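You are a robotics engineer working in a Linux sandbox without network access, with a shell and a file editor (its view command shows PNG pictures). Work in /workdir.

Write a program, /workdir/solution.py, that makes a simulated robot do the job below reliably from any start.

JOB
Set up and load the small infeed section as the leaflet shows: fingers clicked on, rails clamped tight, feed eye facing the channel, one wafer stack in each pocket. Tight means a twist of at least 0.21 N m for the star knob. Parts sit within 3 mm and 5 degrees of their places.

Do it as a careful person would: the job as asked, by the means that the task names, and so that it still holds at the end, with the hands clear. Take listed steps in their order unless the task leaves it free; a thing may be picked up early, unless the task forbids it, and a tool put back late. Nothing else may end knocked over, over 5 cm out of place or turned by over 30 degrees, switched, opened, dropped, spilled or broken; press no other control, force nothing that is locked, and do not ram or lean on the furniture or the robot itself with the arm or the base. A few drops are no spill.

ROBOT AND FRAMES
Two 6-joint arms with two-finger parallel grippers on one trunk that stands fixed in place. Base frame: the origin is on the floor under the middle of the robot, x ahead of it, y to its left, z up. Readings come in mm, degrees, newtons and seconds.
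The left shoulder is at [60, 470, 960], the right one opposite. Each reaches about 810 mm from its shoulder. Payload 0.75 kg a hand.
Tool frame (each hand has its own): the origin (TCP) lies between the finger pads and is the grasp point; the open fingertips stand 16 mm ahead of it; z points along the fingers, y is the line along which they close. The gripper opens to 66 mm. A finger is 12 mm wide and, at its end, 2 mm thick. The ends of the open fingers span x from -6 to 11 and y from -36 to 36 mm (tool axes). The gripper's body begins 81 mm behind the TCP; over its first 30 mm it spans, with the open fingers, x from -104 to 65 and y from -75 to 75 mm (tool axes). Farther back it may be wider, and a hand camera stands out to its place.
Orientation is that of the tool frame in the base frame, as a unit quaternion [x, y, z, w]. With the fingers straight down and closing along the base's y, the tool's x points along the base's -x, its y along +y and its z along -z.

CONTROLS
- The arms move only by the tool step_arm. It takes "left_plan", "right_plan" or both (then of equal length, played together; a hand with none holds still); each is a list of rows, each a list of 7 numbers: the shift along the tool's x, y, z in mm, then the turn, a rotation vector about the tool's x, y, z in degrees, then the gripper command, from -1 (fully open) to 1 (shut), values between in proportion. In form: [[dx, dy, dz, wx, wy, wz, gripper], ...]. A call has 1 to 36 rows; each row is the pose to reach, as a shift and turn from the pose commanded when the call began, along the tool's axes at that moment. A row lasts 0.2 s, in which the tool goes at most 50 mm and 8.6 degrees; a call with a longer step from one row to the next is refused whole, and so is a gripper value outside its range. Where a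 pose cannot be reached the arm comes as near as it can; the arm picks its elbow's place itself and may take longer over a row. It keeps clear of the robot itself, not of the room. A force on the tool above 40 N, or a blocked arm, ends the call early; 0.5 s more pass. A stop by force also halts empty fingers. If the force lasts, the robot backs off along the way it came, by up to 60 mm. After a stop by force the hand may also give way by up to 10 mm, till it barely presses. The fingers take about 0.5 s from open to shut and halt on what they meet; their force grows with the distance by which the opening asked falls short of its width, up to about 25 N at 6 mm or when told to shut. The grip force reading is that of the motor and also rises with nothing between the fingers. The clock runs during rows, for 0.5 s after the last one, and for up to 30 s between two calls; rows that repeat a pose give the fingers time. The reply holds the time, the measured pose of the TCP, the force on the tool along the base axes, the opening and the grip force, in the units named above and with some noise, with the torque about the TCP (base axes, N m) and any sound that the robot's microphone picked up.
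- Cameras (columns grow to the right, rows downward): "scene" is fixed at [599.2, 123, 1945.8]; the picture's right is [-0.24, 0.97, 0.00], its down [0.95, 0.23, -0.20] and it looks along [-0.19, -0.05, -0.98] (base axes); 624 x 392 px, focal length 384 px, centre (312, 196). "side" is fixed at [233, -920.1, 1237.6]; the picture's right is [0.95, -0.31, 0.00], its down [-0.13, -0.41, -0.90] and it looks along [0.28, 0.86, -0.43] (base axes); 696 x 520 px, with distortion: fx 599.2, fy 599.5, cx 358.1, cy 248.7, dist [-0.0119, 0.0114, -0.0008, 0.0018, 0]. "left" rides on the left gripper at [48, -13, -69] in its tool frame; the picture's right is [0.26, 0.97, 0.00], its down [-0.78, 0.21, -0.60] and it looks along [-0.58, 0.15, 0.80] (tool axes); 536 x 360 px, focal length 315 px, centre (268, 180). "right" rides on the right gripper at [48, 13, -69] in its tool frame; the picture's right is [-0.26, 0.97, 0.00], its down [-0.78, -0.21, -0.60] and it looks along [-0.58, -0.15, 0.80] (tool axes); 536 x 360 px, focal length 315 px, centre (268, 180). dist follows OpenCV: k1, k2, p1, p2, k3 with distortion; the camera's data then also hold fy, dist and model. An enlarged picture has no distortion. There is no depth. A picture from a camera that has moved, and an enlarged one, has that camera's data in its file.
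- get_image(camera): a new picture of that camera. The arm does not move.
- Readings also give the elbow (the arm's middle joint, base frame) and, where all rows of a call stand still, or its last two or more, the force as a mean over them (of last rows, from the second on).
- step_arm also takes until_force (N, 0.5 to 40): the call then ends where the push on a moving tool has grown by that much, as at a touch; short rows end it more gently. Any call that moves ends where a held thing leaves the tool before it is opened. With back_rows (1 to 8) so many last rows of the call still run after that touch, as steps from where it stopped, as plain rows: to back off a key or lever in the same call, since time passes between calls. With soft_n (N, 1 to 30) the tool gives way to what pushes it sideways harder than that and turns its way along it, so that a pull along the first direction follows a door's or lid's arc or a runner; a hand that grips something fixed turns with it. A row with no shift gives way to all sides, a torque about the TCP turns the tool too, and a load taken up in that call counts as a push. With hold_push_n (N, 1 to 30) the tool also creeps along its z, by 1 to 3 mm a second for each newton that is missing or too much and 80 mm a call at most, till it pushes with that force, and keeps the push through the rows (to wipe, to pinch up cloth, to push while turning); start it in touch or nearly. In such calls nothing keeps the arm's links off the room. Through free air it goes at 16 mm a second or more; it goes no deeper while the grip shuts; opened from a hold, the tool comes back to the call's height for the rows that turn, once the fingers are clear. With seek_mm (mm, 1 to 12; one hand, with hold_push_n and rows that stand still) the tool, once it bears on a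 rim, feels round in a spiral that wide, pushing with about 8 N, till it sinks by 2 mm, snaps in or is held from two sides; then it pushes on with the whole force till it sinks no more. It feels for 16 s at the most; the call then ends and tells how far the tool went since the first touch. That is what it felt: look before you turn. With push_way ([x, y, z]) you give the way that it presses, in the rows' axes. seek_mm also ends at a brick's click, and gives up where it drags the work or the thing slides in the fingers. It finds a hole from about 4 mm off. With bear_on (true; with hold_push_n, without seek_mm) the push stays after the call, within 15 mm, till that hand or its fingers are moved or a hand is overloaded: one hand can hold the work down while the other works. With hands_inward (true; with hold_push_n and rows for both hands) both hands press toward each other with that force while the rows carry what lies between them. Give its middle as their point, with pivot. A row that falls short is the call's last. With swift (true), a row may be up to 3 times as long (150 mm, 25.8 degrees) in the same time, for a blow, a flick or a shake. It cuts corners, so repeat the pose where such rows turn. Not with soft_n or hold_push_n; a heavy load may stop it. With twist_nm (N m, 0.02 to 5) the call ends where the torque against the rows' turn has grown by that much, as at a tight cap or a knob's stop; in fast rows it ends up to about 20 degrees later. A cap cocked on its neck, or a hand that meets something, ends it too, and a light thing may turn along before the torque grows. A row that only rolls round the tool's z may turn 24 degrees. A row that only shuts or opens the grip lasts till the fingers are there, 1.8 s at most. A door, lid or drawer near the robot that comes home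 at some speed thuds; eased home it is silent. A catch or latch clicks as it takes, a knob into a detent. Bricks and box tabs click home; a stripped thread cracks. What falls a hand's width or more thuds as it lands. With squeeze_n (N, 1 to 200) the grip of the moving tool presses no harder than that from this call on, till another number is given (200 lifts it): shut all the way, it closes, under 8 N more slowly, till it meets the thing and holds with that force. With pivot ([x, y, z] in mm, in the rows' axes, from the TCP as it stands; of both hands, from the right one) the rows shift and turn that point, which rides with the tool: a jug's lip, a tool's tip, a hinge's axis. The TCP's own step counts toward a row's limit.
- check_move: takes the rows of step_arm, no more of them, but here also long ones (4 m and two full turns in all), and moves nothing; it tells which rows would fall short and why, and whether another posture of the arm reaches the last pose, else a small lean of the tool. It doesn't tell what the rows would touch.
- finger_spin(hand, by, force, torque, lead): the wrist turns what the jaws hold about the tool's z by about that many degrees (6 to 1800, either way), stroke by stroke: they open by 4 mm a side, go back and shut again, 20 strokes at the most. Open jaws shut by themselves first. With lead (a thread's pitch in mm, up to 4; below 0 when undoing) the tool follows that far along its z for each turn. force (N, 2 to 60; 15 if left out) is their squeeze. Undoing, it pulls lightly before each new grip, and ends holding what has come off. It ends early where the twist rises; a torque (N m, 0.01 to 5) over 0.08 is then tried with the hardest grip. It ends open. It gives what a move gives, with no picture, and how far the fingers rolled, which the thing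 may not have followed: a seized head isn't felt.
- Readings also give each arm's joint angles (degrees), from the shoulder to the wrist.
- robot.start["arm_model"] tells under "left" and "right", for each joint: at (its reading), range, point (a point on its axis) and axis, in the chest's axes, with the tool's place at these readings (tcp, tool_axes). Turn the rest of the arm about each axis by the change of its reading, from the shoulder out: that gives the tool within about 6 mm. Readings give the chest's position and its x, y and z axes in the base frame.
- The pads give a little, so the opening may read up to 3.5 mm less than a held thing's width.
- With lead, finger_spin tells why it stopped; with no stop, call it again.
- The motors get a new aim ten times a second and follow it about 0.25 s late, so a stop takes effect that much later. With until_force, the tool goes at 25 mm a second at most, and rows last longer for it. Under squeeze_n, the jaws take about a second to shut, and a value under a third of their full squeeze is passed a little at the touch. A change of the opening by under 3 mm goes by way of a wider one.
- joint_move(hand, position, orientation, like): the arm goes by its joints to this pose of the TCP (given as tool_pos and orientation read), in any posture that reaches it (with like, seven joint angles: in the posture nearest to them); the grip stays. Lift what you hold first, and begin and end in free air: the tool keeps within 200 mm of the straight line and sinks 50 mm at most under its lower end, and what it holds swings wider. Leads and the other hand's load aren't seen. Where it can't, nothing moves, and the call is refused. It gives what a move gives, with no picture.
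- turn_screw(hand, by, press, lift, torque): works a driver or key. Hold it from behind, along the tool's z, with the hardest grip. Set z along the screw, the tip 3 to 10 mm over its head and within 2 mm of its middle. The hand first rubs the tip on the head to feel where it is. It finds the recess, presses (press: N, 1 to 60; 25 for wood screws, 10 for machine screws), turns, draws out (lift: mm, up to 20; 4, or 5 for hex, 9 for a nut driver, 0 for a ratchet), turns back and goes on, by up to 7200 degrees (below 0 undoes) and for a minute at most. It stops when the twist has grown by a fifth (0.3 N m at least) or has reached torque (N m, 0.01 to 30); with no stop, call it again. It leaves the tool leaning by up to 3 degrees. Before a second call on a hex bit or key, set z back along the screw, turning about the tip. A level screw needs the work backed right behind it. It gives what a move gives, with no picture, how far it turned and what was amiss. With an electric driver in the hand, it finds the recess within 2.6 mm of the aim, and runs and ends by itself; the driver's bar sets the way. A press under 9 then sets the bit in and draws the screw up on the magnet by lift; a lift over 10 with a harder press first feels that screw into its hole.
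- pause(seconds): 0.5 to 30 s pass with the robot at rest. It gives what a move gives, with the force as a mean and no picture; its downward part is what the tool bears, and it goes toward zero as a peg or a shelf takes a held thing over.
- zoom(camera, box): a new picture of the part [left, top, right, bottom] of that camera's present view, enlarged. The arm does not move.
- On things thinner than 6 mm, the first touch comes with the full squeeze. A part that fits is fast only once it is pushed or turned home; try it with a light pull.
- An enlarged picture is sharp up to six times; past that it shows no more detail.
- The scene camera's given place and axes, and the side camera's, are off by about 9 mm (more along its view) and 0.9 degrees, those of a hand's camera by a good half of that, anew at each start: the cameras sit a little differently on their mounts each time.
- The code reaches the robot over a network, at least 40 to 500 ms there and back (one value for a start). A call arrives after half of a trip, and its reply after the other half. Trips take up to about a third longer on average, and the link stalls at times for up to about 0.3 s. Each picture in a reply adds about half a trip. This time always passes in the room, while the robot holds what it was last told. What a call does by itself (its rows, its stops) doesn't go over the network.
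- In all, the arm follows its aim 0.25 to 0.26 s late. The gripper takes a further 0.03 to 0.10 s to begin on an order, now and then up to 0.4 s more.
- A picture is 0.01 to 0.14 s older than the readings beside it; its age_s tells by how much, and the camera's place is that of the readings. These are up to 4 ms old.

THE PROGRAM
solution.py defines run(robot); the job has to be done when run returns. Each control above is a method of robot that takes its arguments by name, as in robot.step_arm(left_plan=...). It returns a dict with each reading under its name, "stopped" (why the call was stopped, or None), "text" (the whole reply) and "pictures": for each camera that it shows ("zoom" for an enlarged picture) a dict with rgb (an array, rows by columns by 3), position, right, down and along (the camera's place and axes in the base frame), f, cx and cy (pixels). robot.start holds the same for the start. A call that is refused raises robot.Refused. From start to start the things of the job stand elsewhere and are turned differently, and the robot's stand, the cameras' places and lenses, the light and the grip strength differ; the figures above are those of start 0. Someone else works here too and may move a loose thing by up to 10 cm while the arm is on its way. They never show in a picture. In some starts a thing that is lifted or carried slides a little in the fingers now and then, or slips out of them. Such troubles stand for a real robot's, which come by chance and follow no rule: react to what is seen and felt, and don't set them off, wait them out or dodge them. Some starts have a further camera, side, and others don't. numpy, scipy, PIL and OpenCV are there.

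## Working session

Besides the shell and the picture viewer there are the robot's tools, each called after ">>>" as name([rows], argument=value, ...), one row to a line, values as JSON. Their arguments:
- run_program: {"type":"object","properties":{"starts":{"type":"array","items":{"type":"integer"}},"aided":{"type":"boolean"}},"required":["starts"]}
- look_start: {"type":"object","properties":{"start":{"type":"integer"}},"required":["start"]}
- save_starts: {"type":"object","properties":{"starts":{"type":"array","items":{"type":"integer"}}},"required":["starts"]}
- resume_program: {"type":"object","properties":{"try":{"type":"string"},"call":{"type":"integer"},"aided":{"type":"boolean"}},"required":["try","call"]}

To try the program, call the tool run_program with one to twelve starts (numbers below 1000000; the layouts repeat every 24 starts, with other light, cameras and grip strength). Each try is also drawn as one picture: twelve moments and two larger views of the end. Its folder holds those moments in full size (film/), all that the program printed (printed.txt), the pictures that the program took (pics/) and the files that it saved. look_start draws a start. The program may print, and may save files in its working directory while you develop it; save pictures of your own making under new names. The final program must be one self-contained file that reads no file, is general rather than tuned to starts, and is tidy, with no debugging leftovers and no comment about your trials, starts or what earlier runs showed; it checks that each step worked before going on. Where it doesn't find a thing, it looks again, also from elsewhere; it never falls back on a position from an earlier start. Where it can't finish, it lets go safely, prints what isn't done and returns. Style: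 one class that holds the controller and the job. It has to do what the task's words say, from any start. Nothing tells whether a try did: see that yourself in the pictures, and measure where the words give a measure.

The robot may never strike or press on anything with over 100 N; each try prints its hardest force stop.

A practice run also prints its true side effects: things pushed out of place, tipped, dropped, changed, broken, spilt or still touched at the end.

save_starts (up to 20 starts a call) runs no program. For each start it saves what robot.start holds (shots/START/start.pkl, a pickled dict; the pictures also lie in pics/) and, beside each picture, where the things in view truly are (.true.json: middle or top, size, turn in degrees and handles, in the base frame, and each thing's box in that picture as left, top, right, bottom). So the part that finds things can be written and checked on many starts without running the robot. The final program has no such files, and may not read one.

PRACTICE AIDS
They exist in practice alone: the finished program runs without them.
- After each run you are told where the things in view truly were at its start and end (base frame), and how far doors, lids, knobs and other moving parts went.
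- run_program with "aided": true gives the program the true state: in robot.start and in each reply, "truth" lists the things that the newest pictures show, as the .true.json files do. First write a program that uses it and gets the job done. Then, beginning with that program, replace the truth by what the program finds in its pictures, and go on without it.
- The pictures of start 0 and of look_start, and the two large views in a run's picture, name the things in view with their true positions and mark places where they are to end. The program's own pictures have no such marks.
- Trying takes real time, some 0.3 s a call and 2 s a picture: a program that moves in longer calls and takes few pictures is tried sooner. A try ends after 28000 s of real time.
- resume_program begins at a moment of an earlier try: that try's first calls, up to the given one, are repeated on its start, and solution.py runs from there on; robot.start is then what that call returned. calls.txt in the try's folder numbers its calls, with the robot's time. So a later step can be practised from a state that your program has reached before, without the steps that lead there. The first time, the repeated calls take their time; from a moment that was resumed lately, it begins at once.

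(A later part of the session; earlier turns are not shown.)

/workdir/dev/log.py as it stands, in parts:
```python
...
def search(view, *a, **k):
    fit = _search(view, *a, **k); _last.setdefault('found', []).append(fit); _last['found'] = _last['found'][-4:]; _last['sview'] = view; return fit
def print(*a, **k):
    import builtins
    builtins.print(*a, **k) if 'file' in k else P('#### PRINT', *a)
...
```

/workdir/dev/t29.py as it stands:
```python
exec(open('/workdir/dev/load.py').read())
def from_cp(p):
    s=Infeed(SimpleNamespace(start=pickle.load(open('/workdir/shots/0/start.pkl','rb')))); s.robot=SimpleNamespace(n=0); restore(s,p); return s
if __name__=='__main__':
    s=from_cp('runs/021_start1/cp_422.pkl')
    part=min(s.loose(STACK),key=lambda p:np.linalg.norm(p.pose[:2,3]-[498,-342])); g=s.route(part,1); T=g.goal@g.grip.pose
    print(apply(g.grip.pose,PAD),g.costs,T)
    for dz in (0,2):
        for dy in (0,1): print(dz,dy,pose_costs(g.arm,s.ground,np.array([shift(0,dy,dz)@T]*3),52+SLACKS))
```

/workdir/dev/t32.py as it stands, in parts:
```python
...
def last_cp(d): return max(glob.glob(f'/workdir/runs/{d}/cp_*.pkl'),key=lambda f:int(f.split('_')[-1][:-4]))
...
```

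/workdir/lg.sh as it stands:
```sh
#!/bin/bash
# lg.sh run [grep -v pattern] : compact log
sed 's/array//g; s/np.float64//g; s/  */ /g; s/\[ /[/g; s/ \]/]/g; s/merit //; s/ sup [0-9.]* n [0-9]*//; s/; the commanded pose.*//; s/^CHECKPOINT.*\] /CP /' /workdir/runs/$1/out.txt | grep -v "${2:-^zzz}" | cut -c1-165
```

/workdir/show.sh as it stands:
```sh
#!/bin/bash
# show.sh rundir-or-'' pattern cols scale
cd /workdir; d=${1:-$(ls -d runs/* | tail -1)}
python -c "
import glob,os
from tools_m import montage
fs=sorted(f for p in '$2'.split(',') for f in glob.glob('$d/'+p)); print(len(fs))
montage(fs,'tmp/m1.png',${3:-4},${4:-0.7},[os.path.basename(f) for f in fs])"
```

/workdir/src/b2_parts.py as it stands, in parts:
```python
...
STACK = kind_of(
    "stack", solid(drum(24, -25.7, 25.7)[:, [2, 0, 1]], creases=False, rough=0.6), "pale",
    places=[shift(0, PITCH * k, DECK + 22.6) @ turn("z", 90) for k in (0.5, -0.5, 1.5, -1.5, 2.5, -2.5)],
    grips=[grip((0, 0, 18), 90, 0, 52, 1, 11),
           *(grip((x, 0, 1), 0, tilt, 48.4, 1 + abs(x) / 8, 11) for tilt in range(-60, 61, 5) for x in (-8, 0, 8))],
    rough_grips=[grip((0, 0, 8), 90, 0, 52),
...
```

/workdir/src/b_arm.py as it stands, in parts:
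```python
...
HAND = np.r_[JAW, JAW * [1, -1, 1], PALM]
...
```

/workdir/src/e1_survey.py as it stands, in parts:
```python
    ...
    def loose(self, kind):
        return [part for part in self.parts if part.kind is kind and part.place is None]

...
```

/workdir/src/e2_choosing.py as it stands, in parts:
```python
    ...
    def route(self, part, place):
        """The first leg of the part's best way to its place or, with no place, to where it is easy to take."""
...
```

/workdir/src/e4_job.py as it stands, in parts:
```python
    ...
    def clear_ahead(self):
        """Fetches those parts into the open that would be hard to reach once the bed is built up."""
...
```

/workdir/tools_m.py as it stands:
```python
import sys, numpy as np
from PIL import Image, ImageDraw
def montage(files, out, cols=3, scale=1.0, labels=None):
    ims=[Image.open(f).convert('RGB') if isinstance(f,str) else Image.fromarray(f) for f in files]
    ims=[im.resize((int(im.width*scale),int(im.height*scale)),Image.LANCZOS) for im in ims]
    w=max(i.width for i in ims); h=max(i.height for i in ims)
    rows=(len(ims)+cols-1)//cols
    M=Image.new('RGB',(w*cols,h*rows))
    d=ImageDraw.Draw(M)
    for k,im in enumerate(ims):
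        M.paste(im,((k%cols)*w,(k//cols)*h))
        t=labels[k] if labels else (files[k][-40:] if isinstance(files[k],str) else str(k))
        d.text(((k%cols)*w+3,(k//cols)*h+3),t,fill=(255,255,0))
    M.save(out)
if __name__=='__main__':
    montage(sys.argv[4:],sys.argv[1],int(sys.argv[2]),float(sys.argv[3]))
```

>>> run_program(starts=[3,9,10,5,4,8,11,13,14,16], aided=true)

```text
start 3: the program ran to its end; ended at 2821 s after 1142 calls; force stops 0; side effects: none; picture: runs/034_start3/film.png
truly, at the start (base frame, mm): short guide rail middle [317.0, 49.0, 749.0], turned -90.0 degrees; short guide rail middle [413.0, 50.0, 749.0], turned -94.0 degrees; small wafer stack middle [356.0, -340.0, 764.0], turned -173.0 degrees; small wafer stack middle [453.0, -430.0, 764.0], turned -91.0 degrees; small wafer stack middle [361.0, -504.0, 764.0], turned -100.0 degrees; small wafer stack middle [541.0, -314.0, 764.0], turned 143.0 degrees; small wafer stack middle [653.0, -342.0, 764.0], turned -22.0 degrees; small wafer stack middle [464.0, -310.0, 764.0], turned -93.0 degrees; pusher finger middle [397.0, 407.0, 764.0], turned -9.0 degrees; pusher finger middle [635.0, 300.0, 764.0], turned 12.0 degrees; pusher finger middle [491.0, 469.0, 764.0], turned 126.0 degrees; pusher finger middle [495.0, 347.0, 764.0], turned 29.0 degrees; pusher finger middle [398.0, 333.0, 764.0], turned -104.0 degrees; pusher finger middle [450.0, 586.0, 764.0], turned -51.0 degrees; pusher finger middle [469.0, 386.0, 764.0], turned -12.0 degrees; star knob middle [390.0, 522.0, 753.0], turned 141.0 degrees
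truly, at the end (base frame, mm): short guide rail middle [509.0, 30.0, 795.0], turned -90.0 degrees; short guide rail middle [602.0, 30.0, 795.0], turned -90.0 degrees; small wafer stack middle [555.0, 147.0, 809.0], turned -89.0 degrees; small wafer stack middle [555.0, -9.0, 808.0], turned -90.0 degrees; small wafer stack middle [555.0, 70.0, 809.0], turned 90.0 degrees; small wafer stack middle [555.0, -164.0, 808.0], turned 90.0 degrees; small wafer stack middle [555.0, 226.0, 808.0], turned 90.0 degrees; small wafer stack middle [555.0, -87.0, 809.0], turned 90.0 degrees; pusher finger middle [555.0, -48.0, 795.0], turned -90.0 degrees; pusher finger middle [555.0, 264.0, 795.0], turned 89.0 degrees; pusher finger middle [555.0, 108.0, 795.0], turned 90.0 degrees; pusher finger middle [555.0, 186.0, 795.0], turned 90.0 degrees; pusher finger middle [555.0, -126.0, 795.0], turned -90.0 degrees; pusher finger middle [555.0, 30.0, 795.0], turned 90.0 degrees; pusher finger middle [555.0, -204.0, 795.0], turned -90.0 degrees; star knob middle [508.0, 186.0, 817.0], turned -134.0 degrees

start 9: the program did not end by itself; ended at 260 s after 107 calls; force stops 0; side effects: none; picture: runs/034_start9/film.png
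truly, at the start (base frame, mm): short guide rail middle [344.0, -28.0, 749.0], turned -91.0 degrees; short guide rail middle [410.0, -113.0, 749.0], turned -89.0 degrees; small wafer stack middle [316.0, -332.0, 764.0], turned -179.0 degrees; small wafer stack middle [373.0, -449.0, 764.0], turned -166.0 degrees; small wafer stack middle [672.0, -443.0, 764.0], turned -103.0 degrees; small wafer stack middle [555.0, -418.0, 764.0], turned -142.0 degrees; small wafer stack middle [724.0, -254.0, 764.0], turned 164.0 degrees; small wafer stack middle [646.0, -359.0, 764.0], turned -76.0 degrees; pusher finger middle [414.0, 513.0, 764.0], turned 100.0 degrees; pusher finger middle [414.0, 324.0, 764.0], turned 86.0 degrees; pusher finger middle [366.0, 492.0, 764.0], turned 94.0 degrees; pusher finger middle [669.0, 330.0, 764.0], turned 115.0 degrees; pusher finger middle [340.0, 289.0, 764.0], turned -40.0 degrees; pusher finger middle [399.0, 406.0, 764.0], turned -166.0 degrees; pusher finger middle [637.0, 128.0, 765.0], turned -90.0 degrees; star knob middle [702.0, 443.0, 753.0], turned -116.0 degrees
truly, at the end (base frame, mm): short guide rail middle [344.0, -28.0, 749.0], turned -91.0 degrees; short guide rail middle [410.0, -113.0, 749.0], turned -89.0 degrees; small wafer stack middle [316.0, -332.0, 764.0], turned -179.0 degrees; small wafer stack middle [373.0, -449.0, 764.0], turned -166.0 degrees; small wafer stack middle [672.0, -443.0, 764.0], turned -103.0 degrees; small wafer stack middle [555.0, -418.0, 764.0], turned -142.0 degrees; small wafer stack middle [724.0, -254.0, 764.0], turned 164.0 degrees; small wafer stack middle [646.0, -359.0, 764.0], turned -76.0 degrees; pusher finger middle [414.0, 513.0, 764.0], turned 100.0 degrees;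 pusher finger middle [414.0, 324.0, 764.0], turned 86.0 degrees; pusher finger middle [366.0, 492.0, 764.0], turned 94.0 degrees; pusher finger middle [669.0, 330.0, 764.0], turned 115.0 degrees; pusher finger middle [340.0, 289.0, 764.0], turned -40.0 degrees; pusher finger middle [399.0, 406.0, 764.0], turned -166.0 degrees; pusher finger middle [637.0, 128.0, 765.0], turned -90.0 degrees; star knob middle [702.0, 443.0, 753.0], turned -116.0 degrees

start 10: the simulator could not run this start; take another

start 5: the program ran to its end; ended at 2332 s after 1013 calls; force stops 0; side effects: none; picture: runs/034_start5/film.png
truly, at the start (base frame, mm): short guide rail middle [384.0, 113.0, 749.0], turned -94.0 degrees; short guide rail middle [459.0, 26.0, 749.0], turned -90.0 degrees; small wafer stack middle [642.0, -402.0, 764.0], turned -106.0 degrees; small wafer stack middle [435.0, -324.0, 764.0], turned 44.0 degrees; small wafer stack middle [567.0, -386.0, 764.0], turned 101.0 degrees; small wafer stack middle [450.0, -433.0, 764.0], turned -36.0 degrees; small wafer stack middle [661.0, -283.0, 764.0], turned 5.0 degrees; small wafer stack middle [525.0, -306.0, 764.0], turned 22.0 degrees; pusher finger middle [463.0, 351.0, 764.0], turned -135.0 degrees; pusher finger middle [588.0, 349.0, 764.0], turned -114.0 degrees; pusher finger middle [521.0, 311.0, 764.0], turned 49.0 degrees; pusher finger middle [419.0, 410.0, 764.0], turned 26.0 degrees; pusher finger middle [494.0, 401.0, 764.0], turned 97.0 degrees; pusher finger middle [745.0, 331.0, 764.0], turned 59.0 degrees; pusher finger middle [517.0, 165.0, 764.0], turned 135.0 degrees; star knob middle [639.0, 397.0, 753.0], turned -117.0 degrees
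truly, at the end (base frame, mm): short guide rail middle [652.0, 31.0, 795.0], turned -90.0 degrees; short guide rail middle [559.0, 30.0, 795.0], turned -90.0 degrees; small wafer stack middle [642.0, -402.0, 764.0], turned -106.0 degrees; small wafer stack middle [435.0, -324.0, 764.0], turned 44.0 degrees; small wafer stack middle [567.0, -386.0, 764.0], turned 101.0 degrees; small wafer stack middle [450.0, -433.0, 764.0], turned -36.0 degrees; small wafer stack middle [661.0, -283.0, 764.0], turned 5.0 degrees; small wafer stack middle [525.0, -306.0, 764.0], turned 22.0 degrees; pusher finger middle [605.0, -126.0, 795.0], turned -90.0 degrees; pusher finger middle [605.0, -204.0, 795.0], turned -90.0 degrees; pusher finger middle [605.0, 186.0, 795.0], turned 90.0 degrees; pusher finger middle [605.0, 30.0, 795.0], turned 90.0 degrees; pusher finger middle [605.0, -48.0, 795.0], turned 92.0 degrees; pusher finger middle [605.0, 108.0, 795.0], turned 89.0 degrees; pusher finger middle [605.0, 264.0, 795.0], turned 89.0 degrees; star knob middle [639.0, 397.0, 753.0], turned -117.0 degrees

start 4: the simulator could not run this start; take another

start 8: the program ran to its end; ended at 2689 s after 1017 calls; force stops 0; side effects: none; picture: runs/034_start8/film.png
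truly, at the start (base frame, mm): short guide rail middle [283.0, 0.0, 749.0], turned -90.0 degrees; short guide rail middle [360.0, -14.0, 749.0], turned -93.0 degrees; small wafer stack middle [343.0, -351.0, 764.0], turned 83.0 degrees; small wafer stack middle [455.0, -494.0, 764.0], turned 99.0 degrees; small wafer stack middle [341.0, -481.0, 764.0], turned -143.0 degrees; small wafer stack middle [529.0, -381.0, 764.0], turned -5.0 degrees; small wafer stack middle [433.0, -390.0, 764.0], turned 126.0 degrees; small wafer stack middle [608.0, -405.0, 764.0], turned -6.0 degrees; pusher finger middle [356.0, 489.0, 764.0], turned -39.0 degrees; pusher finger middle [587.0, 441.0, 764.0], turned -115.0 degrees; pusher finger middle [393.0, 299.0, 764.0], turned -121.0 degrees; pusher finger middle [290.0, 469.0, 764.0], turned 103.0 degrees; pusher finger middle [416.0, 346.0, 764.0], turned 169.0 degrees; pusher finger middle [521.0, 436.0, 764.0], turned -143.0 degrees; pusher finger middle [608.0, 84.0, 764.0], turned 110.0 degrees; star knob middle [421.0, 498.0, 753.0], turned 145.0 degrees
truly, at the end (base frame, mm): short guide rail middle [551.0, -21.0, 795.0], turned -90.0 degrees; short guide rail middle [458.0, -20.0, 795.0], turned -90.0 degrees; small wafer stack middle [505.0, -59.0, 809.0], turned -89.0 degrees; small wafer stack middle [505.0, 19.0, 808.0], turned 90.0 degrees; small wafer stack middle [505.0, -216.0, 808.0], turned -90.0 degrees; small wafer stack middle [505.0, 97.0, 809.0], turned 90.0 degrees; small wafer stack middle [505.0, -137.0, 808.0], turned 90.0 degrees; small wafer stack middle [505.0, 174.0, 808.0], turned 90.0 degrees; pusher finger middle [505.0, -20.0, 795.0], turned 90.0 degrees; pusher finger middle [505.0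, 58.0, 795.0], turned -90.0 degrees; pusher finger middle [505.0, -176.0, 795.0], turned 90.0 degrees; pusher finger middle [505.0, -98.0, 795.0], turned -90.0 degrees; pusher finger middle [505.0, -254.0, 795.0], turned -90.0 degrees; pusher finger middle [505.0, 136.0, 795.0], turned -90.0 degrees; pusher finger middle [505.0, 214.0, 795.0], turned 87.0 degrees; star knob middle [551.0, -176.0, 817.0], turned -161.0 degrees

start 11: the simulator could not run this start; take another

start 13: the program ran to its end; ended at 2671 s after 1148 calls; force stops 0; side effects: none; picture: runs/034_start13/film.png
truly, at the start (base frame, mm): short guide rail middle [340.0, 35.0, 749.0], turned -89.0 degrees; short guide rail middle [409.0, 4.0, 749.0], turned -92.0 degrees; small wafer stack middle [444.0, -520.0, 764.0], turned 83.0 degrees; small wafer stack middle [363.0, -452.0, 764.0], turned 51.0 degrees; small wafer stack middle [530.0, -428.0, 764.0], turned 22.0 degrees; small wafer stack middle [713.0, -428.0, 764.0], turned -120.0 degrees; small wafer stack middle [601.0, -344.0, 764.0], turned 95.0 degrees; small wafer stack middle [453.0, -345.0, 764.0], turned -18.0 degrees; pusher finger middle [641.0, 403.0, 764.0], turned 173.0 degrees; pusher finger middle [498.0, 387.0, 764.0], turned 146.0 degrees; pusher finger middle [592.0, 487.0, 764.0], turned -12.0 degrees; pusher finger middle [410.0, 399.0, 764.0], turned -152.0 degrees; pusher finger middle [467.0, 127.0, 764.0], turned 97.0 degrees; pusher finger middle [373.0, 341.0, 764.0], turned -46.0 degrees; pusher finger middle [724.0, 167.0, 764.0], turned 10.0 degrees; star knob middle [426.0, 330.0, 753.0], turned -167.0 degrees
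truly, at the end (base frame, mm): short guide rail middle [601.0, -21.0, 795.0], turned -90.0 degrees; short guide rail middle [509.0, -20.0, 795.0], turned -90.0 degrees; small wafer stack middle [555.0, 20.0, 808.0], turned -90.0 degrees; small wafer stack middle [555.0, 97.0, 809.0], turned 90.0 degrees; small wafer stack middle [556.0, -214.0, 809.0], turned 88.0 degrees; small wafer stack middle [555.0, 176.0, 809.0], turned 90.0 degrees; small wafer stack middle [555.0, -59.0, 808.0], turned 90.0 degrees; small wafer stack middle [555.0, -136.0, 808.0], turned 90.0 degrees; pusher finger middle [555.0, -98.0, 795.0], turned 91.0 degrees; pusher finger middle [555.0, 58.0, 795.0], turned -90.0 degrees; pusher finger middle [555.0, -176.0, 795.0], turned -90.0 degrees; pusher finger middle [555.0, 136.0, 795.0], turned -90.0 degrees; pusher finger middle [555.0, -254.0, 795.0], turned 90.0 degrees; pusher finger middle [555.0, -20.0, 795.0], turned -90.0 degrees; pusher finger middle [555.0, 214.0, 795.0], turned -90.0 degrees; star knob middle [601.0, -176.0, 817.0], turned -160.0 degrees

start 14: the simulator could not run this start; take another

start 16: the program ran to its end; ended at 2589 s after 1062 calls; force stops 0; side effects: none; picture: runs/034_start16/film.png
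truly, at the start (base frame, mm): short guide rail middle [338.0, -91.0, 749.0], turned -92.0 degrees; short guide rail middle [411.0, -17.0, 749.0], turned -89.0 degrees; small wafer stack middle [314.0, -464.0, 764.0], turned 30.0 degrees; small wafer stack middle [414.0, -494.0, 764.0], turned -49.0 degrees; small wafer stack middle [654.0, -411.0, 764.0], turned -55.0 degrees; small wafer stack middle [404.0, -396.0, 764.0], turned 12.0 degrees; small wafer stack middle [547.0, -383.0, 764.0], turned 48.0 degrees; small wafer stack middle [515.0, -528.0, 764.0], turned -66.0 degrees; pusher finger middle [466.0, -36.0, 764.0], turned -44.0 degrees; pusher finger middle [405.0, 497.0, 764.0], turned 30.0 degrees; pusher finger middle [335.0, 313.0, 764.0], turned -22.0 degrees; pusher finger middle [672.0, 107.0, 764.0], turned 135.0 degrees; pusher finger middle [357.0, 215.0, 764.0], turned 86.0 degrees; pusher finger middle [391.0, 288.0, 764.0], turned 15.0 degrees; pusher finger middle [702.0, 251.0, 764.0], turned -70.0 degrees; star knob middle [503.0, 350.0, 753.0], turned -104.0 degrees
truly, at the end (base frame, mm): short guide rail middle [509.0, -20.0, 795.0], turned -90.0 degrees; short guide rail middle [601.0, -21.0, 795.0], turned -90.0 degrees; small wafer stack middle [555.0, 19.0, 808.0], turned -90.0 degrees; small wafer stack middle [555.0, -137.0, 809.0], turned -90.0 degrees; small wafer stack middle [555.0, -215.0, 809.0], turned -90.0 degrees; small wafer stack middle [555.0, 96.0, 808.0], turned -90.0 degrees; small wafer stack middle [555.0, 174.0, 809.0], turned -90.0 degrees; small wafer stack middle [555.0, -60.0, 809.0], turned 90.0 degrees; pusher finger middle [555.0, 214.0, 795.0], turned -89.0 degrees; pusher finger middle [555.0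, -98.0, 795.0], turned 90.0 degrees; pusher finger middle [555.0, -20.0, 795.0], turned 90.0 degrees; pusher finger middle [555.0, -254.0, 795.0], turned 90.0 degrees; pusher finger middle [555.0, 58.0, 795.0], turned -90.0 degrees; pusher finger middle [555.0, -176.0, 795.0], turned 90.0 degrees; pusher finger middle [555.0, 136.0, 795.0], turned -90.0 degrees; star knob middle [601.0, -176.0, 817.0], turned -149.0 degrees
```

```bash
cd /workdir; free -m; dmesg 2>/dev/null | grep -i "killed\|oom" | tail -8 | cut -c1-200; ls -d runs/034*; for d in runs/034*; do echo "== $d"; grep '####\|Error' $d/out.txt | sort | uniq -c | cut -c1-140; tail -2 $d/out.txt | cut -c1-200; done; cat runs/034_start9/printed.txt | tail -5
```

```text
               total        used        free      shared  buff/cache   available
Mem:            3984         336        3064          13         820        3647
Swap:              0           0           0
runs/034_start10
runs/034_start11
runs/034_start13
runs/034_start14
runs/034_start16
runs/034_start3
runs/034_start4
runs/034_start5
runs/034_start8
runs/034_start9
== runs/034_start10
bed [128 290] [548.7  78.5 739.1] yaw -0.1 tilt 0.0 leaflet [ 183.09 -117.13   -0.01] [array([ 0.81,  0.01,  0.36, -1.53,  0.69,  1.61]), array([ 1.13,  0.28,  0.01, -3.48,  0.96, -0.54])]
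CHECKPOINT ['7 x finger not in place', '2 x rail not in place', '4 x knob not in place', '1 x eye not in place', '6 x stack not in place'] 128 289.6
== runs/034_start11
bed [131 286] [559.   -8.8 740.1] yaw 1.4 tilt 0.1 leaflet [171.03  36.46  -0.16] [array([-2.52, -0.4 ,  0.25,  2.94,  2.47,  0.53]), array([-0.05,  0.09, -0.14,  2.94, -3.54,  1.32])]
CHECKPOINT ['7 x finger not in place', '2 x rail not in place', '4 x knob not in place', '1 x eye not in place', '6 x stack not in place'] 131 285.9
== runs/034_start13
      1 #### PRINT Trying again: the eye is no longer where it was
({'joint_move': (17, 14), 'step_arm': (937, 1740), 'get_image': (57, 52), 'zoom': (137, 96)}, 2307, 219) [1148 2671]
21:30:24 []
== runs/034_start14
bed [108 294] [550.5  76.7 740.4] yaw -0.2 tilt 0.0 leaflet [146.42  98.21  -0.11] [array([-0.94, -0.48,  0.36,  3.61,  0.67,  2.37]), array([-0.32,  0.13, -0.16, -0.22,  2.59,  1.82])]
CHECKPOINT ['7 x finger not in place', '2 x rail not in place', '4 x knob not in place', '1 x eye not in place', '6 x stack not in place'] 108 293.8
== runs/034_start16
({'joint_move': (15, 13), 'step_arm': (868, 1313), 'get_image': (52, 47), 'zoom': (127, 87)}, 2223, 218) [1062 2589]
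21:28:34 []
== runs/034_start3
({'joint_move': (16, 14), 'step_arm': (937, 1397), 'get_image': (59, 175), 'zoom': (130, 492)}, 2362, 222) [1142 2821]
21:31:23 []
== runs/034_start4
   locate v029 l knob True merit 0.86 sup 0.89 n 263 [333.6 441.1 753.6] yaw 0.5 tilt 0.0 moved [-1.1 -0.6  0.3]   
CHECKPOINT ['7 x finger not in place', '2 x rail not in place', '4 x knob not in place', '1 x eye not in place', '6 x stack not in place'] 102 275.8
== runs/034_start5
      3 #### PRINT Trying again: the finger does not go into its place
     12 #### PRINT Trying again: there is no way to bring the knob to its place
({'joint_move': (12, 9), 'step_arm': (714, 1104), 'get_image': (115, 91), 'zoom': (172, 136)}, 2169, 264) [1013 2332]
21:28:32 ['3 x knob not in place', '1 x eye not in place', '6 x stack not in place']
== runs/034_start8
({'joint_move': (14, 12), 'step_arm': (806, 1437), 'get_image': (68, 66), 'zoom': (129, 98)}, 2292, 223) [1017 2689]
21:29:44 []
== runs/034_start9
bed [107 258] [558.2 -11.5 739.5] yaw 0.4 tilt 0.1 leaflet [176.32  46.51  -0.1 ] [array([ 1.54,  0.5 , -0.16, -6.68, -0.32,  0.97]), array([-0.49, -0.02, -0.06,  3.56, -1.61,  1.96])]
CHECKPOINT ['7 x finger not in place', '2 x rail not in place', '4 x knob not in place', '1 x eye not in place', '6 x stack not in place'] 107 258.4
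```

```bash
cd /workdir && cat > dev/t39.py <<'EOF'
exec(open('/workdir/dev/t32.py').read().split("\nif __name__")[0])
import resource
m=lambda: resource.getrusage(resource.RUSAGE_SELF).ru_maxrss//1024
print('loaded',m(),len(HAND)); s=from_cp(last_cp('034_start10')); print('restored',m())
s.move=lambda *a: None
t=time.time(); s.clear_ahead(); print('clear',m(),time.time()-t)
t=time.time(); s.route(s.loose(STACK)[0],0); print('route',m(),time.time()-t)
EOF
python dev/t39.py; ./lg.sh 034_start5 'scan\|swing' | grep -n -B14 -A3 'does not go' | head -75
```

```text
loaded 103 636
restored 225
clear 590 4.335949420928955
route 590 6.684410810470581
66- bed v051 True 0.93 107 local [-0.72 0.05 0.67] learnt [-0.17 0.01 0.09]
67- rub 0.7 (([2. , 1.8, 17.2]), -0.8) -> (([0.5, 0.5, 17.1]), 0.7)
68- rub 1.6 (([0.5, 0.5, 17.1]), 0.7) -> (([0.8, -0.3, 15.7]), 0.3)
69- lower [195 488] False (([0.2, -0. , 18.1]), -2.7) -> (([0.8, -0.3, 15.7]), 0.3)
70- held v052 9.0 0.85 [0. 0. -0.1 -0.1 -0.2 -0.] 0.85 [0. -0. -0.1 -0.1 -0.2 0.2] TRUE d [2.7 5.6 3.3] 0.5 t2
71- bed v053 True 0.95 85 local [-0.57 -0.22 0.68] learnt [-0.1 -0.03 0.07]
72- rub 0.7 (([1.9, 0.4, 17.1]), 2.2) -> (([1.1, 0.1, 17.5]), -0.2)
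73- rub 1.6 (([1.1, 0.1, 17.5]), -0.2) -> (([0.5, -0.4, 18.3]), 1.7)
74- lower [203 503] False (([0.2, -0. , 17.5]), -2.5) -> (([0.5, -0.4, 18.3]), 1.7)
75- held v054 9.0 0.86 [0. 0. -0. -0. 0. -0.] 0.86 [0. 0. -0.1 0.1 0. 0.] TRUE d [2.4 5.8 3.5] 0.5 t2
76- bed v055 True 0.94 80 local [-0.49 -0.19 0.43] learnt [-0.08 -0.02 0.03]
77- rub 0.7 (([1.6, 0.9, 17.9]), 0.8) -> (([0.6, 0.2, 17.8]), 1.2)
78- rub 1.6 (([0.6, 0.2, 17.8]), 1.2) -> (([1.1, 0.9, 17.5]), 2.7)
79- lower [213 523] False (([0.2, 0.3, 18.]), -0.1) -> (([1.1, 0.9, 17.5]), 2.7)
80:#### PRINT Trying again: the finger does not go into its place
81-CP 214 524.8
82- rub 0.7 (([1.6, 0.8, 2.1]), -0.2) -> (([1.9, 0.7, 1.9]), -0.3)
83- lower [218 539] True (([2.4, 1.9, 13.8]), -2.9) -> (([1.9, 0.7, 1.9]), -0.3)
--
109- bed v065 True 0.94 72 local [-0.19 -0.22 0.47] learnt [-0.02 -0.02 0.03]
110- rub 0.7 (([1.6, 1.1, 17.5]), 2.2) -> (([0.7, 0.5, 17.1]), 1.4)
111- rub 1.6 (([0.7, 0.5, 17.1]), 1.4) -> (([0.8, -0.5, 14.6]), 0.5)
112- lower [281 688] False (([1.2, 0.6, 21.9]), -0.1) -> (([0.8, -0.5, 14.6]), 0.5)
113- held v066 9.0 0.85 [0. 0. -0.1 -0.2 -0.2 -0.1] 0.85 [0. 0.1 -0.1 -0.6 -0.2 -0.3] TRUE d [3. 6.2 3.3] 0.7 t2
114- bed v067 False 0.94 52 local [-0.31 -0.12 0.03] learnt [0. 0. 0.]
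115- rub 0.7 (([1.4, 0.1, 17.9]), 1.4) -> (([0.7, 0.3, 18.4]), 0.1)
116- rub 1.6 (([0.7, 0.3, 18.4]), 0.1) -> (([1. , 0.1, 18.4]), -0.6)
117- lower [291 708] False (([-0.6, 0.1, 19.3]), -1.2) -> (([1. , 0.1, 18.4]), -0.6)
118- held v068 9.0 0.85 [0. 0.1 -0. -0.1 0. -0.1] 0.84 [0. 0.1 -0. -0.2 0. -0.2] TRUE d [2.9 6.2 3.6] 0.5 t2
119- bed v069 True 0.90 101 local [-0.24 -0.08 0.31] learnt [-0.02 -0.01 0.02]
120- rub 0.7 (([0.9, 0.3, 17.8]), 2.4) -> (([1.1, 0.3, 18.5]), 1.4)
121- rub 1.6 (([1.1, 0.3, 18.5]), 1.4) -> (([-0.3, -1.2, 14.8]), -2.3)
122- lower [298 722] False (([-0.1, -0.5, 18.4]), -2.2) -> (([-0.3, -1.2, 14.8]), -2.3)
123:#### PRINT Trying again: the finger does not go into its place
124-CP 299 724.3
125- lower [302 734] True (([1.6, 1. , 14.5]), -1.6) -> (([1.1, 1. , 1.4]), -1.9)
126- withdraw [304 738] [9.0] [(24.0, 24.0)]
--
151- bed v079 True 0.94 86 local [-0.27 -0.09 0.08] learnt [-0.02 -0.01 0.]
152- rub 0.7 (([1.6, 2.3, 17.8]), 1.3) -> (([1.1, 0.9, 17.8]), -0.4)
153- rub 1.6 (([1.1, 0.9, 17.8]), -0.4) -> (([0.2, 0.1, 16.5]), -0.4)
154- lower [368 892] False (([1. , 1.2, 21.1]), -1.6) -> (([0.2, 0.1, 16.5]), -0.4)
155- held v080 9.0 0.86 [0. 0. -0.1 -0. 0.1 -0.] 0.85 [0. 0. -0.1 -0. 0.1 -0.] TRUE d [2.4 6. 3.5] 0.6 t2
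156- bed v081 True 0.93 107 local [-0.22 -0.05 0.32] learnt [-0.01 -0. 0.02]
157- rub 0.7 (([0.7, 0.5, 17.9]), 1.0) -> (([0.6, 0.5, 18.2]), 0.3)
158- rub 1.6 (([0.6, 0.5, 18.2]), 0.3) -> (([1.1, 0.1, 19.6]), 0.3)
159- lower [377 910] False (([-0.1, 0.2, 19.9]), -0.9) -> (([1.1, 0.1, 19.6]), 0.3)
160- held v082 9.0 0.86 [0. 0. -0.1 -0.2 -0. -0.1] 0.86 [0. 0. -0.1 -0.4 -0. 0.1] TRUE d [2.4 6.4 3.8] 0.3 t2
161- bed v083 True 0.98 89 local [-0.26 -0.02 0.18] learnt [-0.01 -0. 0.01]
162- rub 0.7 (([1.6, 1.1, 18.1]), -0.2) -> (([0.9, 0.4, 19.7]), 1.2)
163- rub 1.6 (([0.9, 0.4, 19.7]), 1.2) -> (([1.2, -0.1, 20.5]), 0.4)
164- lower [385 926] False (([0.1, 0.1, 19.1]), -3.5) -> (([1.2, -0.1, 20.5]), 0.4)
165:#### PRINT Trying again: the finger does not go into its place
166-CP 386 927.4
167- lower [389 936] True (([2. , 0.7, 12.9]), -2.2) -> (([1.8, 1. , 1.2]), -2.5)
168- withdraw [391 940] [9.0] [(24.0, 24.0)]
```

```bash
cd /workdir; ./lg.sh 034_start5 'scan\|swing' | grep 'ROUTE\|^bed\|####' | head -24; grep 'ROUTE' runs/034_start5/out.txt | sed -n '2,3p' | cut -c100-; ./show.sh runs/034_start5 'v051*,v055*,v065*' 3 0.9
```

```text
bed [111 253] [607.7 35. 741.3] yaw 0.4 tilt 0.0 leaflet [140.36 -73.08 -0.58] [([-0.89, 0.12, -0.4 , 1.05, 1.37, 3.73]), ([-0.67, -0.18, -0.28, 3.01, -0.65, -2.31])
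 ROUTE [111 253] finger [418. 413. 765.] left tilt 50 head 115 w 10.0 [0. 0. 12.] -> 0 [608. 35. 796.] tilt 50 head -180 [0.58 2.75]
 ROUTE [135 343] finger [463. 355. 765.] left tilt 15 head 45 w 15.0 [0. 0. 12.] -> None [418. -15. 766.] tilt 15 head -75 [0.19 0.53]
 ROUTE [148 382] finger [418. -15. 766.] right tilt 50 head -165 w 10.0 [0. 0. 12.] -> 1 [608. -43. 796.] tilt 50 head -180 [1.17 1.89]
#### PRINT Trying again: the finger does not go into its place
 ROUTE [220 542] finger [494. 405. 765.] left tilt 25 head -81 w 15.0 [0. 0. 12.] -> None [419. -23. 766.] tilt 25 head 75 [0.13 0.87]
 ROUTE [233 583] finger [419. -23. 766.] right tilt 50 head 165 w 10.0 [0. 0. 12.] -> 1 [609. -41. 796.] tilt 50 head -180 [1.13 1.97]
#### PRINT Trying again: the finger does not go into its place
 ROUTE [304 738] finger [588. 353. 766.] left tilt 20 head -23 w 10.0 [0. 0. 12.] -> None [419. -23. 766.] tilt 20 head -75 [0.05 0.54]
 ROUTE [316 772] finger [419. -23. 766.] right tilt 50 head -75 w 10.0 [0. 0. 12.] -> 1 [610. -41. 796.] tilt 50 head -179 [1.11 1.98]
#### PRINT Trying again: the finger does not go into its place
 ROUTE [439 1035] finger [392. -162. 766.] right tilt 50 head 122 w 10.0 [0. 0. 17.] -> 1 [610. -41. 796.] tilt 50 head 1 [1.92 2.1]
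 ROUTE [493 1152] finger [747. 339. 766.] left tilt 45 head -31 w 10.0 [0. 0. 12.] -> 2 [608. 114. 796.] tilt 45 head 0 [0.87 0.92]
 ROUTE [514 1202] finger [403. -233. 766.] right tilt 30 head -44 w 10.0 [0. 0. 12.] -> 3 [610. -120. 796.] tilt 30 head -180 [0.15 1.04]
 ROUTE [567 1317] finger [523. 315. 765.] left tilt 15 head -40 w 10.0 [0. 0. 12.] -> 4 [608. 193. 797.] tilt 15 head 0 [0.54 0.42]
 ROUTE [587 1363] finger [399. -113. 766.] right tilt 15 head 135 w 10.0 [0. 0. 12.] -> 5 [611. -197. 797.] tilt 15 head 0 [0.79 0.42]
 ROUTE [639 1479] finger [519. 170. 766.] left tilt 45 head 46 w 10.0 [-0. -2. 14.] -> 6 [607. 271. 797.] tilt 45 head 0 [9.19 1.74]
 ROUTE [773 1767] knob [551. 451. 756.] left tilt 35 head 91 w 29.5 [0. 0. 7.] -> 0 [654. 193. 818.] tilt 35 head 26 [0.69 2.41]
#### PRINT Trying again: there is no way to bring the knob to its place
#### PRINT Trying again: there is no way to bring the knob to its place
#### PRINT Trying again: there is no way to bring the knob to its place
#### PRINT Trying again: there is no way to bring the knob to its place
#### PRINT Trying again: there is no way to bring the knob to its place
#### PRINT Trying again: there is no way to bring the knob to its place
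5. 766.] tilt 15 head -75 [0.19 0.53]
3. 796.] tilt 50 head -180 [1.17 1.89]
3
```

View /workdir/tmp/m1.png

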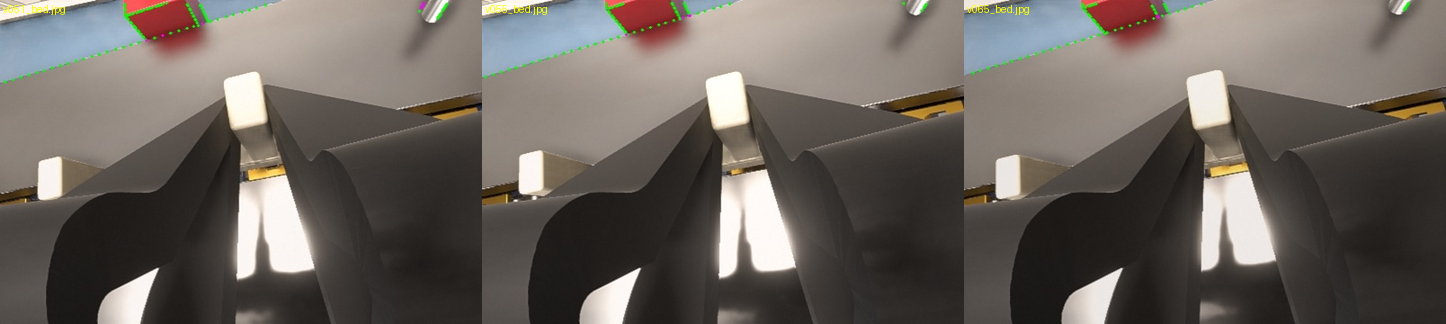

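```bash
cd /workdir && cat > dev/s1.py <<'EOF'
import re,sys,glob
kind=sys.argv[1]
for run in sys.argv[2:]:
  for d in sorted(glob.glob(f'/workdir/runs/{run}_*')):
    t=open(d+'/out.txt').read().replace('array','').replace('np.float64',''); out=[]
    for b in t.split(' ROUTE ')[1:]:
        h=b.split('\n')[0]; b=b.split('CHECKPOINT')[0]
        if f'] {kind} ' not in h or '-> None' in h: continue
        m=re.search(r'(left|right).*-> (\d).*tilt (\d+) head (-?\d+)',h)
        ev=[]
        for l in b.split('\n'):
            v=[list(map(float,x.replace(',',' ').split())) for x in re.findall(r'\(\(\[([^\]]*)\]',l)]
            if l.strip().startswith('rub'): ev.append('%.0f'%v[0][2])
            if l.strip().startswith('lower') and 'False' in l: ev.append('F')
            if l.strip().startswith('click') and 'False' in l: ev.append('noclick')
        out.append('%s%s:%s%s%s'%(m[1][0],m[2],m[3],'u' if abs(int(m[4]))>90 else 'd','('+' '.join(ev[:9])+')' if ev else ''))
    if out: print(d.split('/')[-1],*out)
EOF
python dev/s1.py finger 028 034 | cut -c1-330; python dev/s1.py eye 028 034 | cut -c1-200;  python dev/s1.py knob 028 034 | cut -c1-200; python dev/s1.py stack 028 034 | cut -c1-200
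```

```text
028_start0 l0:50u r1:50u(16 16 F 16 16 F 17 18 8) l2:30d r3:30d(17 15) l4:45d r5:15d l6:5d
028_start10 l0:25d(16 18 F 7 6) l0:25d l1:50u(17 17 F) l1:50u(7) l0:25d(7) l1:50u l2:10d(7) r3:25d l4:0d(6) r5:5d l6:20d l6:0d l0:15d(13 15 F 17 18 12) r1:50d(6) r3:20d r3:20d(16 8) l1:50d(17 18 F) l0:15d(16 16 F 17 21 9 9 F 17) l0:15d r1:50d(17 17 F 15 7) l1:50d(16 17 F 16 23 F 16 16 F) r1:50d(17 17 F 18 19 F 17 20 F) l1:50d(16
028_start12 r0:15d r1:15d r2:35d(15 16) r2:35d r0:15d(16 17 F 16 17 F 16 17 F) r1:0d r2:35d(17 16 F 16 17 F 16 16 F) r0:15d(17 17 F 17 17 F 17 17 F) r0:15d r1:0d(16 17 F) r2:35d(16 16 F) r1:0d r0:15d(16 16 F) r1:0d r2:35d(16 17 F 17 16 F 16 17 F) r1:0d(7) r0:15d r2:35d(16 16 F) r1:0d r3:10d l4:35u(19 17 F) r5:10d(15 14 F 15 14 1
028_start17 l0:50d r1:0d l2:30d r3:0d(15 15 F) l4:10d r5:55d l6:0d
028_start2 l0:55u(16 16 F 6) r1:20d l2:30d(7) r3:10d l4:15d(6) r5:10d l6:0d(16 16 F)
028_start3 l0:40u r1:30d l2:20d(6 6) r3:10d(14) l4:5d(18 17 F 16 17 F 16 18 F) l4:5d r5:0d(15 16 8)
028_start6 l0:50d r1:25d(16 16 F) l2:35d(8 6) r3:0d(16 16 F 16 16 F 16 16 F) l4:10d r5:0d l6:0d
028_start9 l0:55u(16 15 F) r1:30d l2:30d r3:30d l4:10d r5:25d l6:0d l2:30d(9 9)
034_start13 l0:55u(16 16 F) r1:25d l2:30u(17 8 7) r3:15u(15 15 F) l4:10d r5:10u l6:15d
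034_start16 r0:40d(7) r1:25d(7) l2:35u r3:20d(16 16) l4:45d(15 15 F 6 6) r5:10d l6:25d
034_start3 l0:40u(16 16 F 16 16 F 16 16 F) r1:30d(8 7) l2:20d r3:10d(14 15) l4:5d(16) r5:0d l6:25d(16 16 F 8)
034_start5 l0:50u(15 7) r1:50u(16 16 F 9 9 F 17 18 F) r1:50u(17 17 F 17 18 F 17 19 F) r1:50u(17 17 F 17 17 F 17 18 F) r1:50d(16 16 F 17 17 F 16 17 F) l2:45d r3:30u(17 17 F 18 18 F 17 17 F) l4:15d r5:15d(17 17 F 17 17 F 18 17 F) l6:45d(16 16 F 17 17 F 17 17 F)
034_start8 l0:40d(8) r1:15d(16 16) l2:15d r3:5d(17 17 F 17 17 F 17 17 F) l4:0d r5:20d l6:30d(8 8 F 15 8)
028_start10 l0:46d(8 8 F 6 8 F)
028_start12 r0:30u(noclick)
028_start17 r0:30d(6)
028_start2 r0:55d
028_start6 r0:30d(6 6)
034_start13 r0:55d(8 7)
034_start16 r0:55d(6 7)
034_start3 l0:55d
034_start8 r0:40u(11 11 F 11 11 F 11 11 F)
028_start10 l0:0u r1:45d l2:20u(13) l3:50d(14 13 F 10)
028_start12 l0:40d(13 13 F 13 12 F) r1:5u l2:40u r3:15u(12 12 F)
028_start17 l0:25d r1:0u l2:0u r3:0u
028_start2 l0:40u r1:20d l2:0u l2:0u r3:5u
028_start6 l0:25d r1:0u(11 11) l2:0u r3:0u
034_start13 l0:40u r1:25u l2:5u r3:0u
034_start16 l0:30d r1:20d l2:0u r3:0u
034_start3 l0:20d r1:25d l2:0u r3:0u
034_start5 l0:35d(12 12)
034_start8 l0:5d(10) r1:5u l2:20u r3:0u
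028_start10 l0:12d l1:36d l1:36d l1:36d l1:36d
028_start12 r0:24d r0:24d r1:0d(13) r2:36d(7 5) r3:0d l4:24d r5:0d
028_start17 r0:66u r1:0d(4) l2:12u(23 5) r3:0d r3:0d l4:0d(5) r5:0d
028_start2 r0:54u r0:54u(32 23) r1:30d l2:12u l2:12u(34) r3:6d(4) l4:0u r5:0d
028_start6 r0:72u r1:0d l2:12u r3:0d l4:0d(22) r5:0d
034_start13 r0:60u r1:30d(3 4) l2:12u(23 6) r3:6u l4:0d r5:0u
034_start16 r0:54u r1:72u l2:12u r3:6d l4:6d r5:0d
034_start3 l0:30d(32) r1:42d l2:18d r3:12u l4:0d(23 5) r5:0d(14)
034_start8 r0:42d r1:12u l2:24d r3:0d l4:0d r5:0d
```

```bash
cd /workdir && cat > dev/s2.py <<'EOF'
import re,sys,glob
fl=lambda x: [float(a) for a in x.replace(',',' ').split()]
for run in sys.argv[1:]:
  for d in sorted(glob.glob(f'/workdir/runs/{run}_*')):
    t=open(d+'/out.txt').read().replace('array','').replace('np.float64','')
    for b in t.split(' ROUTE ')[1:]:
        h=b.split('\n')[0]; b=b.split('CHECKPOINT')[0]
        if '] finger ' not in h or '-> None' in h or ' click ' not in b: continue
        m=re.search(r'(left|right).*-> (\d).*tilt (\d+) head (-?\d+)',h)
        n=len(re.findall(r'lower .*False',b)); c=re.search(r'click .*?\] \w+ \d+ \[([^\]]*)\] \[([^\]]*)\]',b)
        held=re.findall(r'held .*TRUE d \[([^\]]*)\] (\S+) t(\d+)',b); pl=re.findall(r'locate .*TRUE d \[([^\]]*)\].*OFF \[([^\]]*)\]',b)
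        loc=re.findall(r'bed v\d+ (\w+) .*local \[([^\]]*)\]',b)
        print(d.split('/')[-1][4:],m[1][0]+m[2],m[3]+'du'[abs(int(m[4]))>90],'fails',n,'rubs',len(re.findall('rub ',b))-2*n,'click',fl(c[1])[:2],'held',fl(held[-1][0])[0] if held else '',held[-1][1:] if held else '','OFF',fl(pl[-1][1])[0] if pl else '','T',fl(pl[-1][0])[0] if pl else '','loc',loc[0][0][0],fl(loc[0][1])[0])
EOF
python dev/s2.py 034 | tr -d "'"
```

```text
start13 l0 55u fails 1 rubs 0 click [-0.9, -0.8] held -3.1 (1.2, 0) OFF -0.0 T -2.1 loc T -0.06
start13 r1 25d fails 0 rubs 0 click [-0.1, 0.1] held -0.9 (-0.0, 1) OFF 0.0 T -0.7 loc T 0.03
start13 l2 30u fails 0 rubs 3 click [0.2, -0.2] held -3.6 (0.7, 0) OFF 0.2 T -3.6 loc T 0.4
start13 r3 15u fails 1 rubs 0 click [0.3, -0.4] held 1.2 (0.9, 1) OFF -0.5 T 0.8 loc T -0.07
start13 l4 10d fails 0 rubs 0 click [-0.2, 0.1] held -5.3 (1.0, 0) OFF 0.1 T -5.3 loc T -0.17
start13 r5 10u fails 0 rubs 0 click [-0.4, -0.3] held 2.1 (0.6, 0) OFF -0.4 T 2.6 loc T -0.08
start13 l6 15d fails 0 rubs 0 click [-0.5, 0.3] held -6.8 (0.8, 1) OFF 0.4 T -6.9 loc T 0.53
start16 r0 40d fails 0 rubs 1 click [-0.2, 0.4] held 2.1 (-0.6, 1) OFF 0.3 T 0.8 loc T -0.34
start16 r1 25d fails 0 rubs 1 click [0.2, 0.4] held 1.3 (0.2, 1) OFF -0.2 T 1.4 loc T -0.1
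start16 l2 35u fails 0 rubs 0 click [0.2, 0.1] held 1.2 (-0.3, 0) OFF 0.2 T 1.6 loc T -0.15
start16 r3 20d fails 0 rubs 2 click [-0.2, 0.3] held 1.0 (-0.3, 1) OFF 0.3 T 1.1 loc T -0.15
start16 l4 45d fails 1 rubs 2 click [0.2, 0.0] held 0.4 (1.0, 0) OFF 0.0 T 0.8 loc T 0.36
start16 r5 10d fails 0 rubs 0 click [-0.2, 0.5] held 1.3 (-1.0, 0) OFF 0.3 T 0.9 loc T -0.01
start16 l6 25d fails 0 rubs 0 click [0.1, 0.4] held 2.0 (-0.6, 0) OFF 0.5 T 1.0 loc T -0.21
start3 l0 40u fails 3 rubs 0 click [-0.1, 0.1] held -4.6 (-0.6, 1) OFF 0.2 T -4.6 loc F 0.25
start3 r1 30d fails 0 rubs 2 click [-0.5, -0.1] held -4.5 (-0.6, 1) OFF -0.0 T -5.2 loc T 0.23
start3 l2 20d fails 0 rubs 0 click [0.2, 0.4] held -4.0 (-0.1, 1) OFF 0.1 T -3.9 loc T 0.31
start3 r3 10d fails 0 rubs 2 click [0.1, 0.2] held -5.0 (-1.0, 0) OFF -0.2 T -5.0 loc T -0.14
start3 l4 5d fails 0 rubs 1 click [0.2, -0.1] held -2.9 (-0.5, 0) OFF 0.1 T -3.2 loc T -0.01
start3 r5 0d fails 0 rubs 0 click [-0.0, 0.2] held -6.2 (-0.8, 0) OFF -0.2 T -5.8 loc T 0.03
start3 l6 25d fails 1 rubs 1 click [-0.4, -0.0] held -2.6 (0.5, 0) OFF 0.1 T -2.5 loc T -0.16
start5 l0 50u fails 0 rubs 2 click [0.6, 0.3] held 2.9 (0.2, 0) OFF 0.1 T 2.5 loc T -0.15
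start5 r1 50d fails 3 rubs 1 click [0.1, -0.1] held 2.3 (-1.2, 1) OFF -0.1 T 2.6 loc T 1.28
start5 l2 45d fails 0 rubs 0 click [0.3, -0.0] held 2.7 (1.9, 0) OFF -0.7 T 2.2 loc T 0.32
start5 r3 30u fails 3 rubs 0 click [0.6, 0.6] held 3.9 (0.5, 1) OFF 0.3 T 4.7 loc T 0.82
start5 l4 15d fails 0 rubs 0 click [-0.1, -0.4] held 2.4 (0.5, 1) OFF -0.6 T 2.2 loc T 0.11
start5 r5 15d fails 3 rubs 2 click [0.6, -0.5] held 4.2 (0.3, 1) OFF 0.6 T 4.7 loc T 0.56
start5 l6 45d fails 3 rubs 0 click [0.3, -0.0] held 1.6 (1.8, 2) OFF -0.4 T 0.1 loc T 0.41
start8 l0 40d fails 0 rubs 1 click [0.4, 0.5] held 0.6 (0.2, 0) OFF 0.4 T 0.3 loc T -0.02
start8 r1 15d fails 0 rubs 2 click [-0.2, 0.3] held 0.3 (-0.7, 0) OFF 0.1 T 0.1 loc T 0.52
start8 l2 15d fails 0 rubs 0 click [-0.1, 0.2] held -0.1 (0.3, 1) OFF 0.1 T -0.5 loc T -0.25
start8 r3 5d fails 3 rubs 0 click [0.5, 0.3] held -0.4 (0.2, 1) OFF 0.3 T -0.0 loc T -0.04
start8 l4 0d fails 0 rubs 0 click [-0.3, 0.1] held -0.2 (0.2, 1) OFF 0.4 T -0.4 loc T -0.06
start8 r5 20d fails 0 rubs 0 click [0.5, -0.0] held 1.9 (0.0, 0) OFF 0.2 T 1.1 loc T -0.4
start8 l6 30d fails 1 rubs 2 click [0.4, 0.4] held 0.1 (3.2, 1) OFF 0.4 T -0.6 loc T 0.04
```

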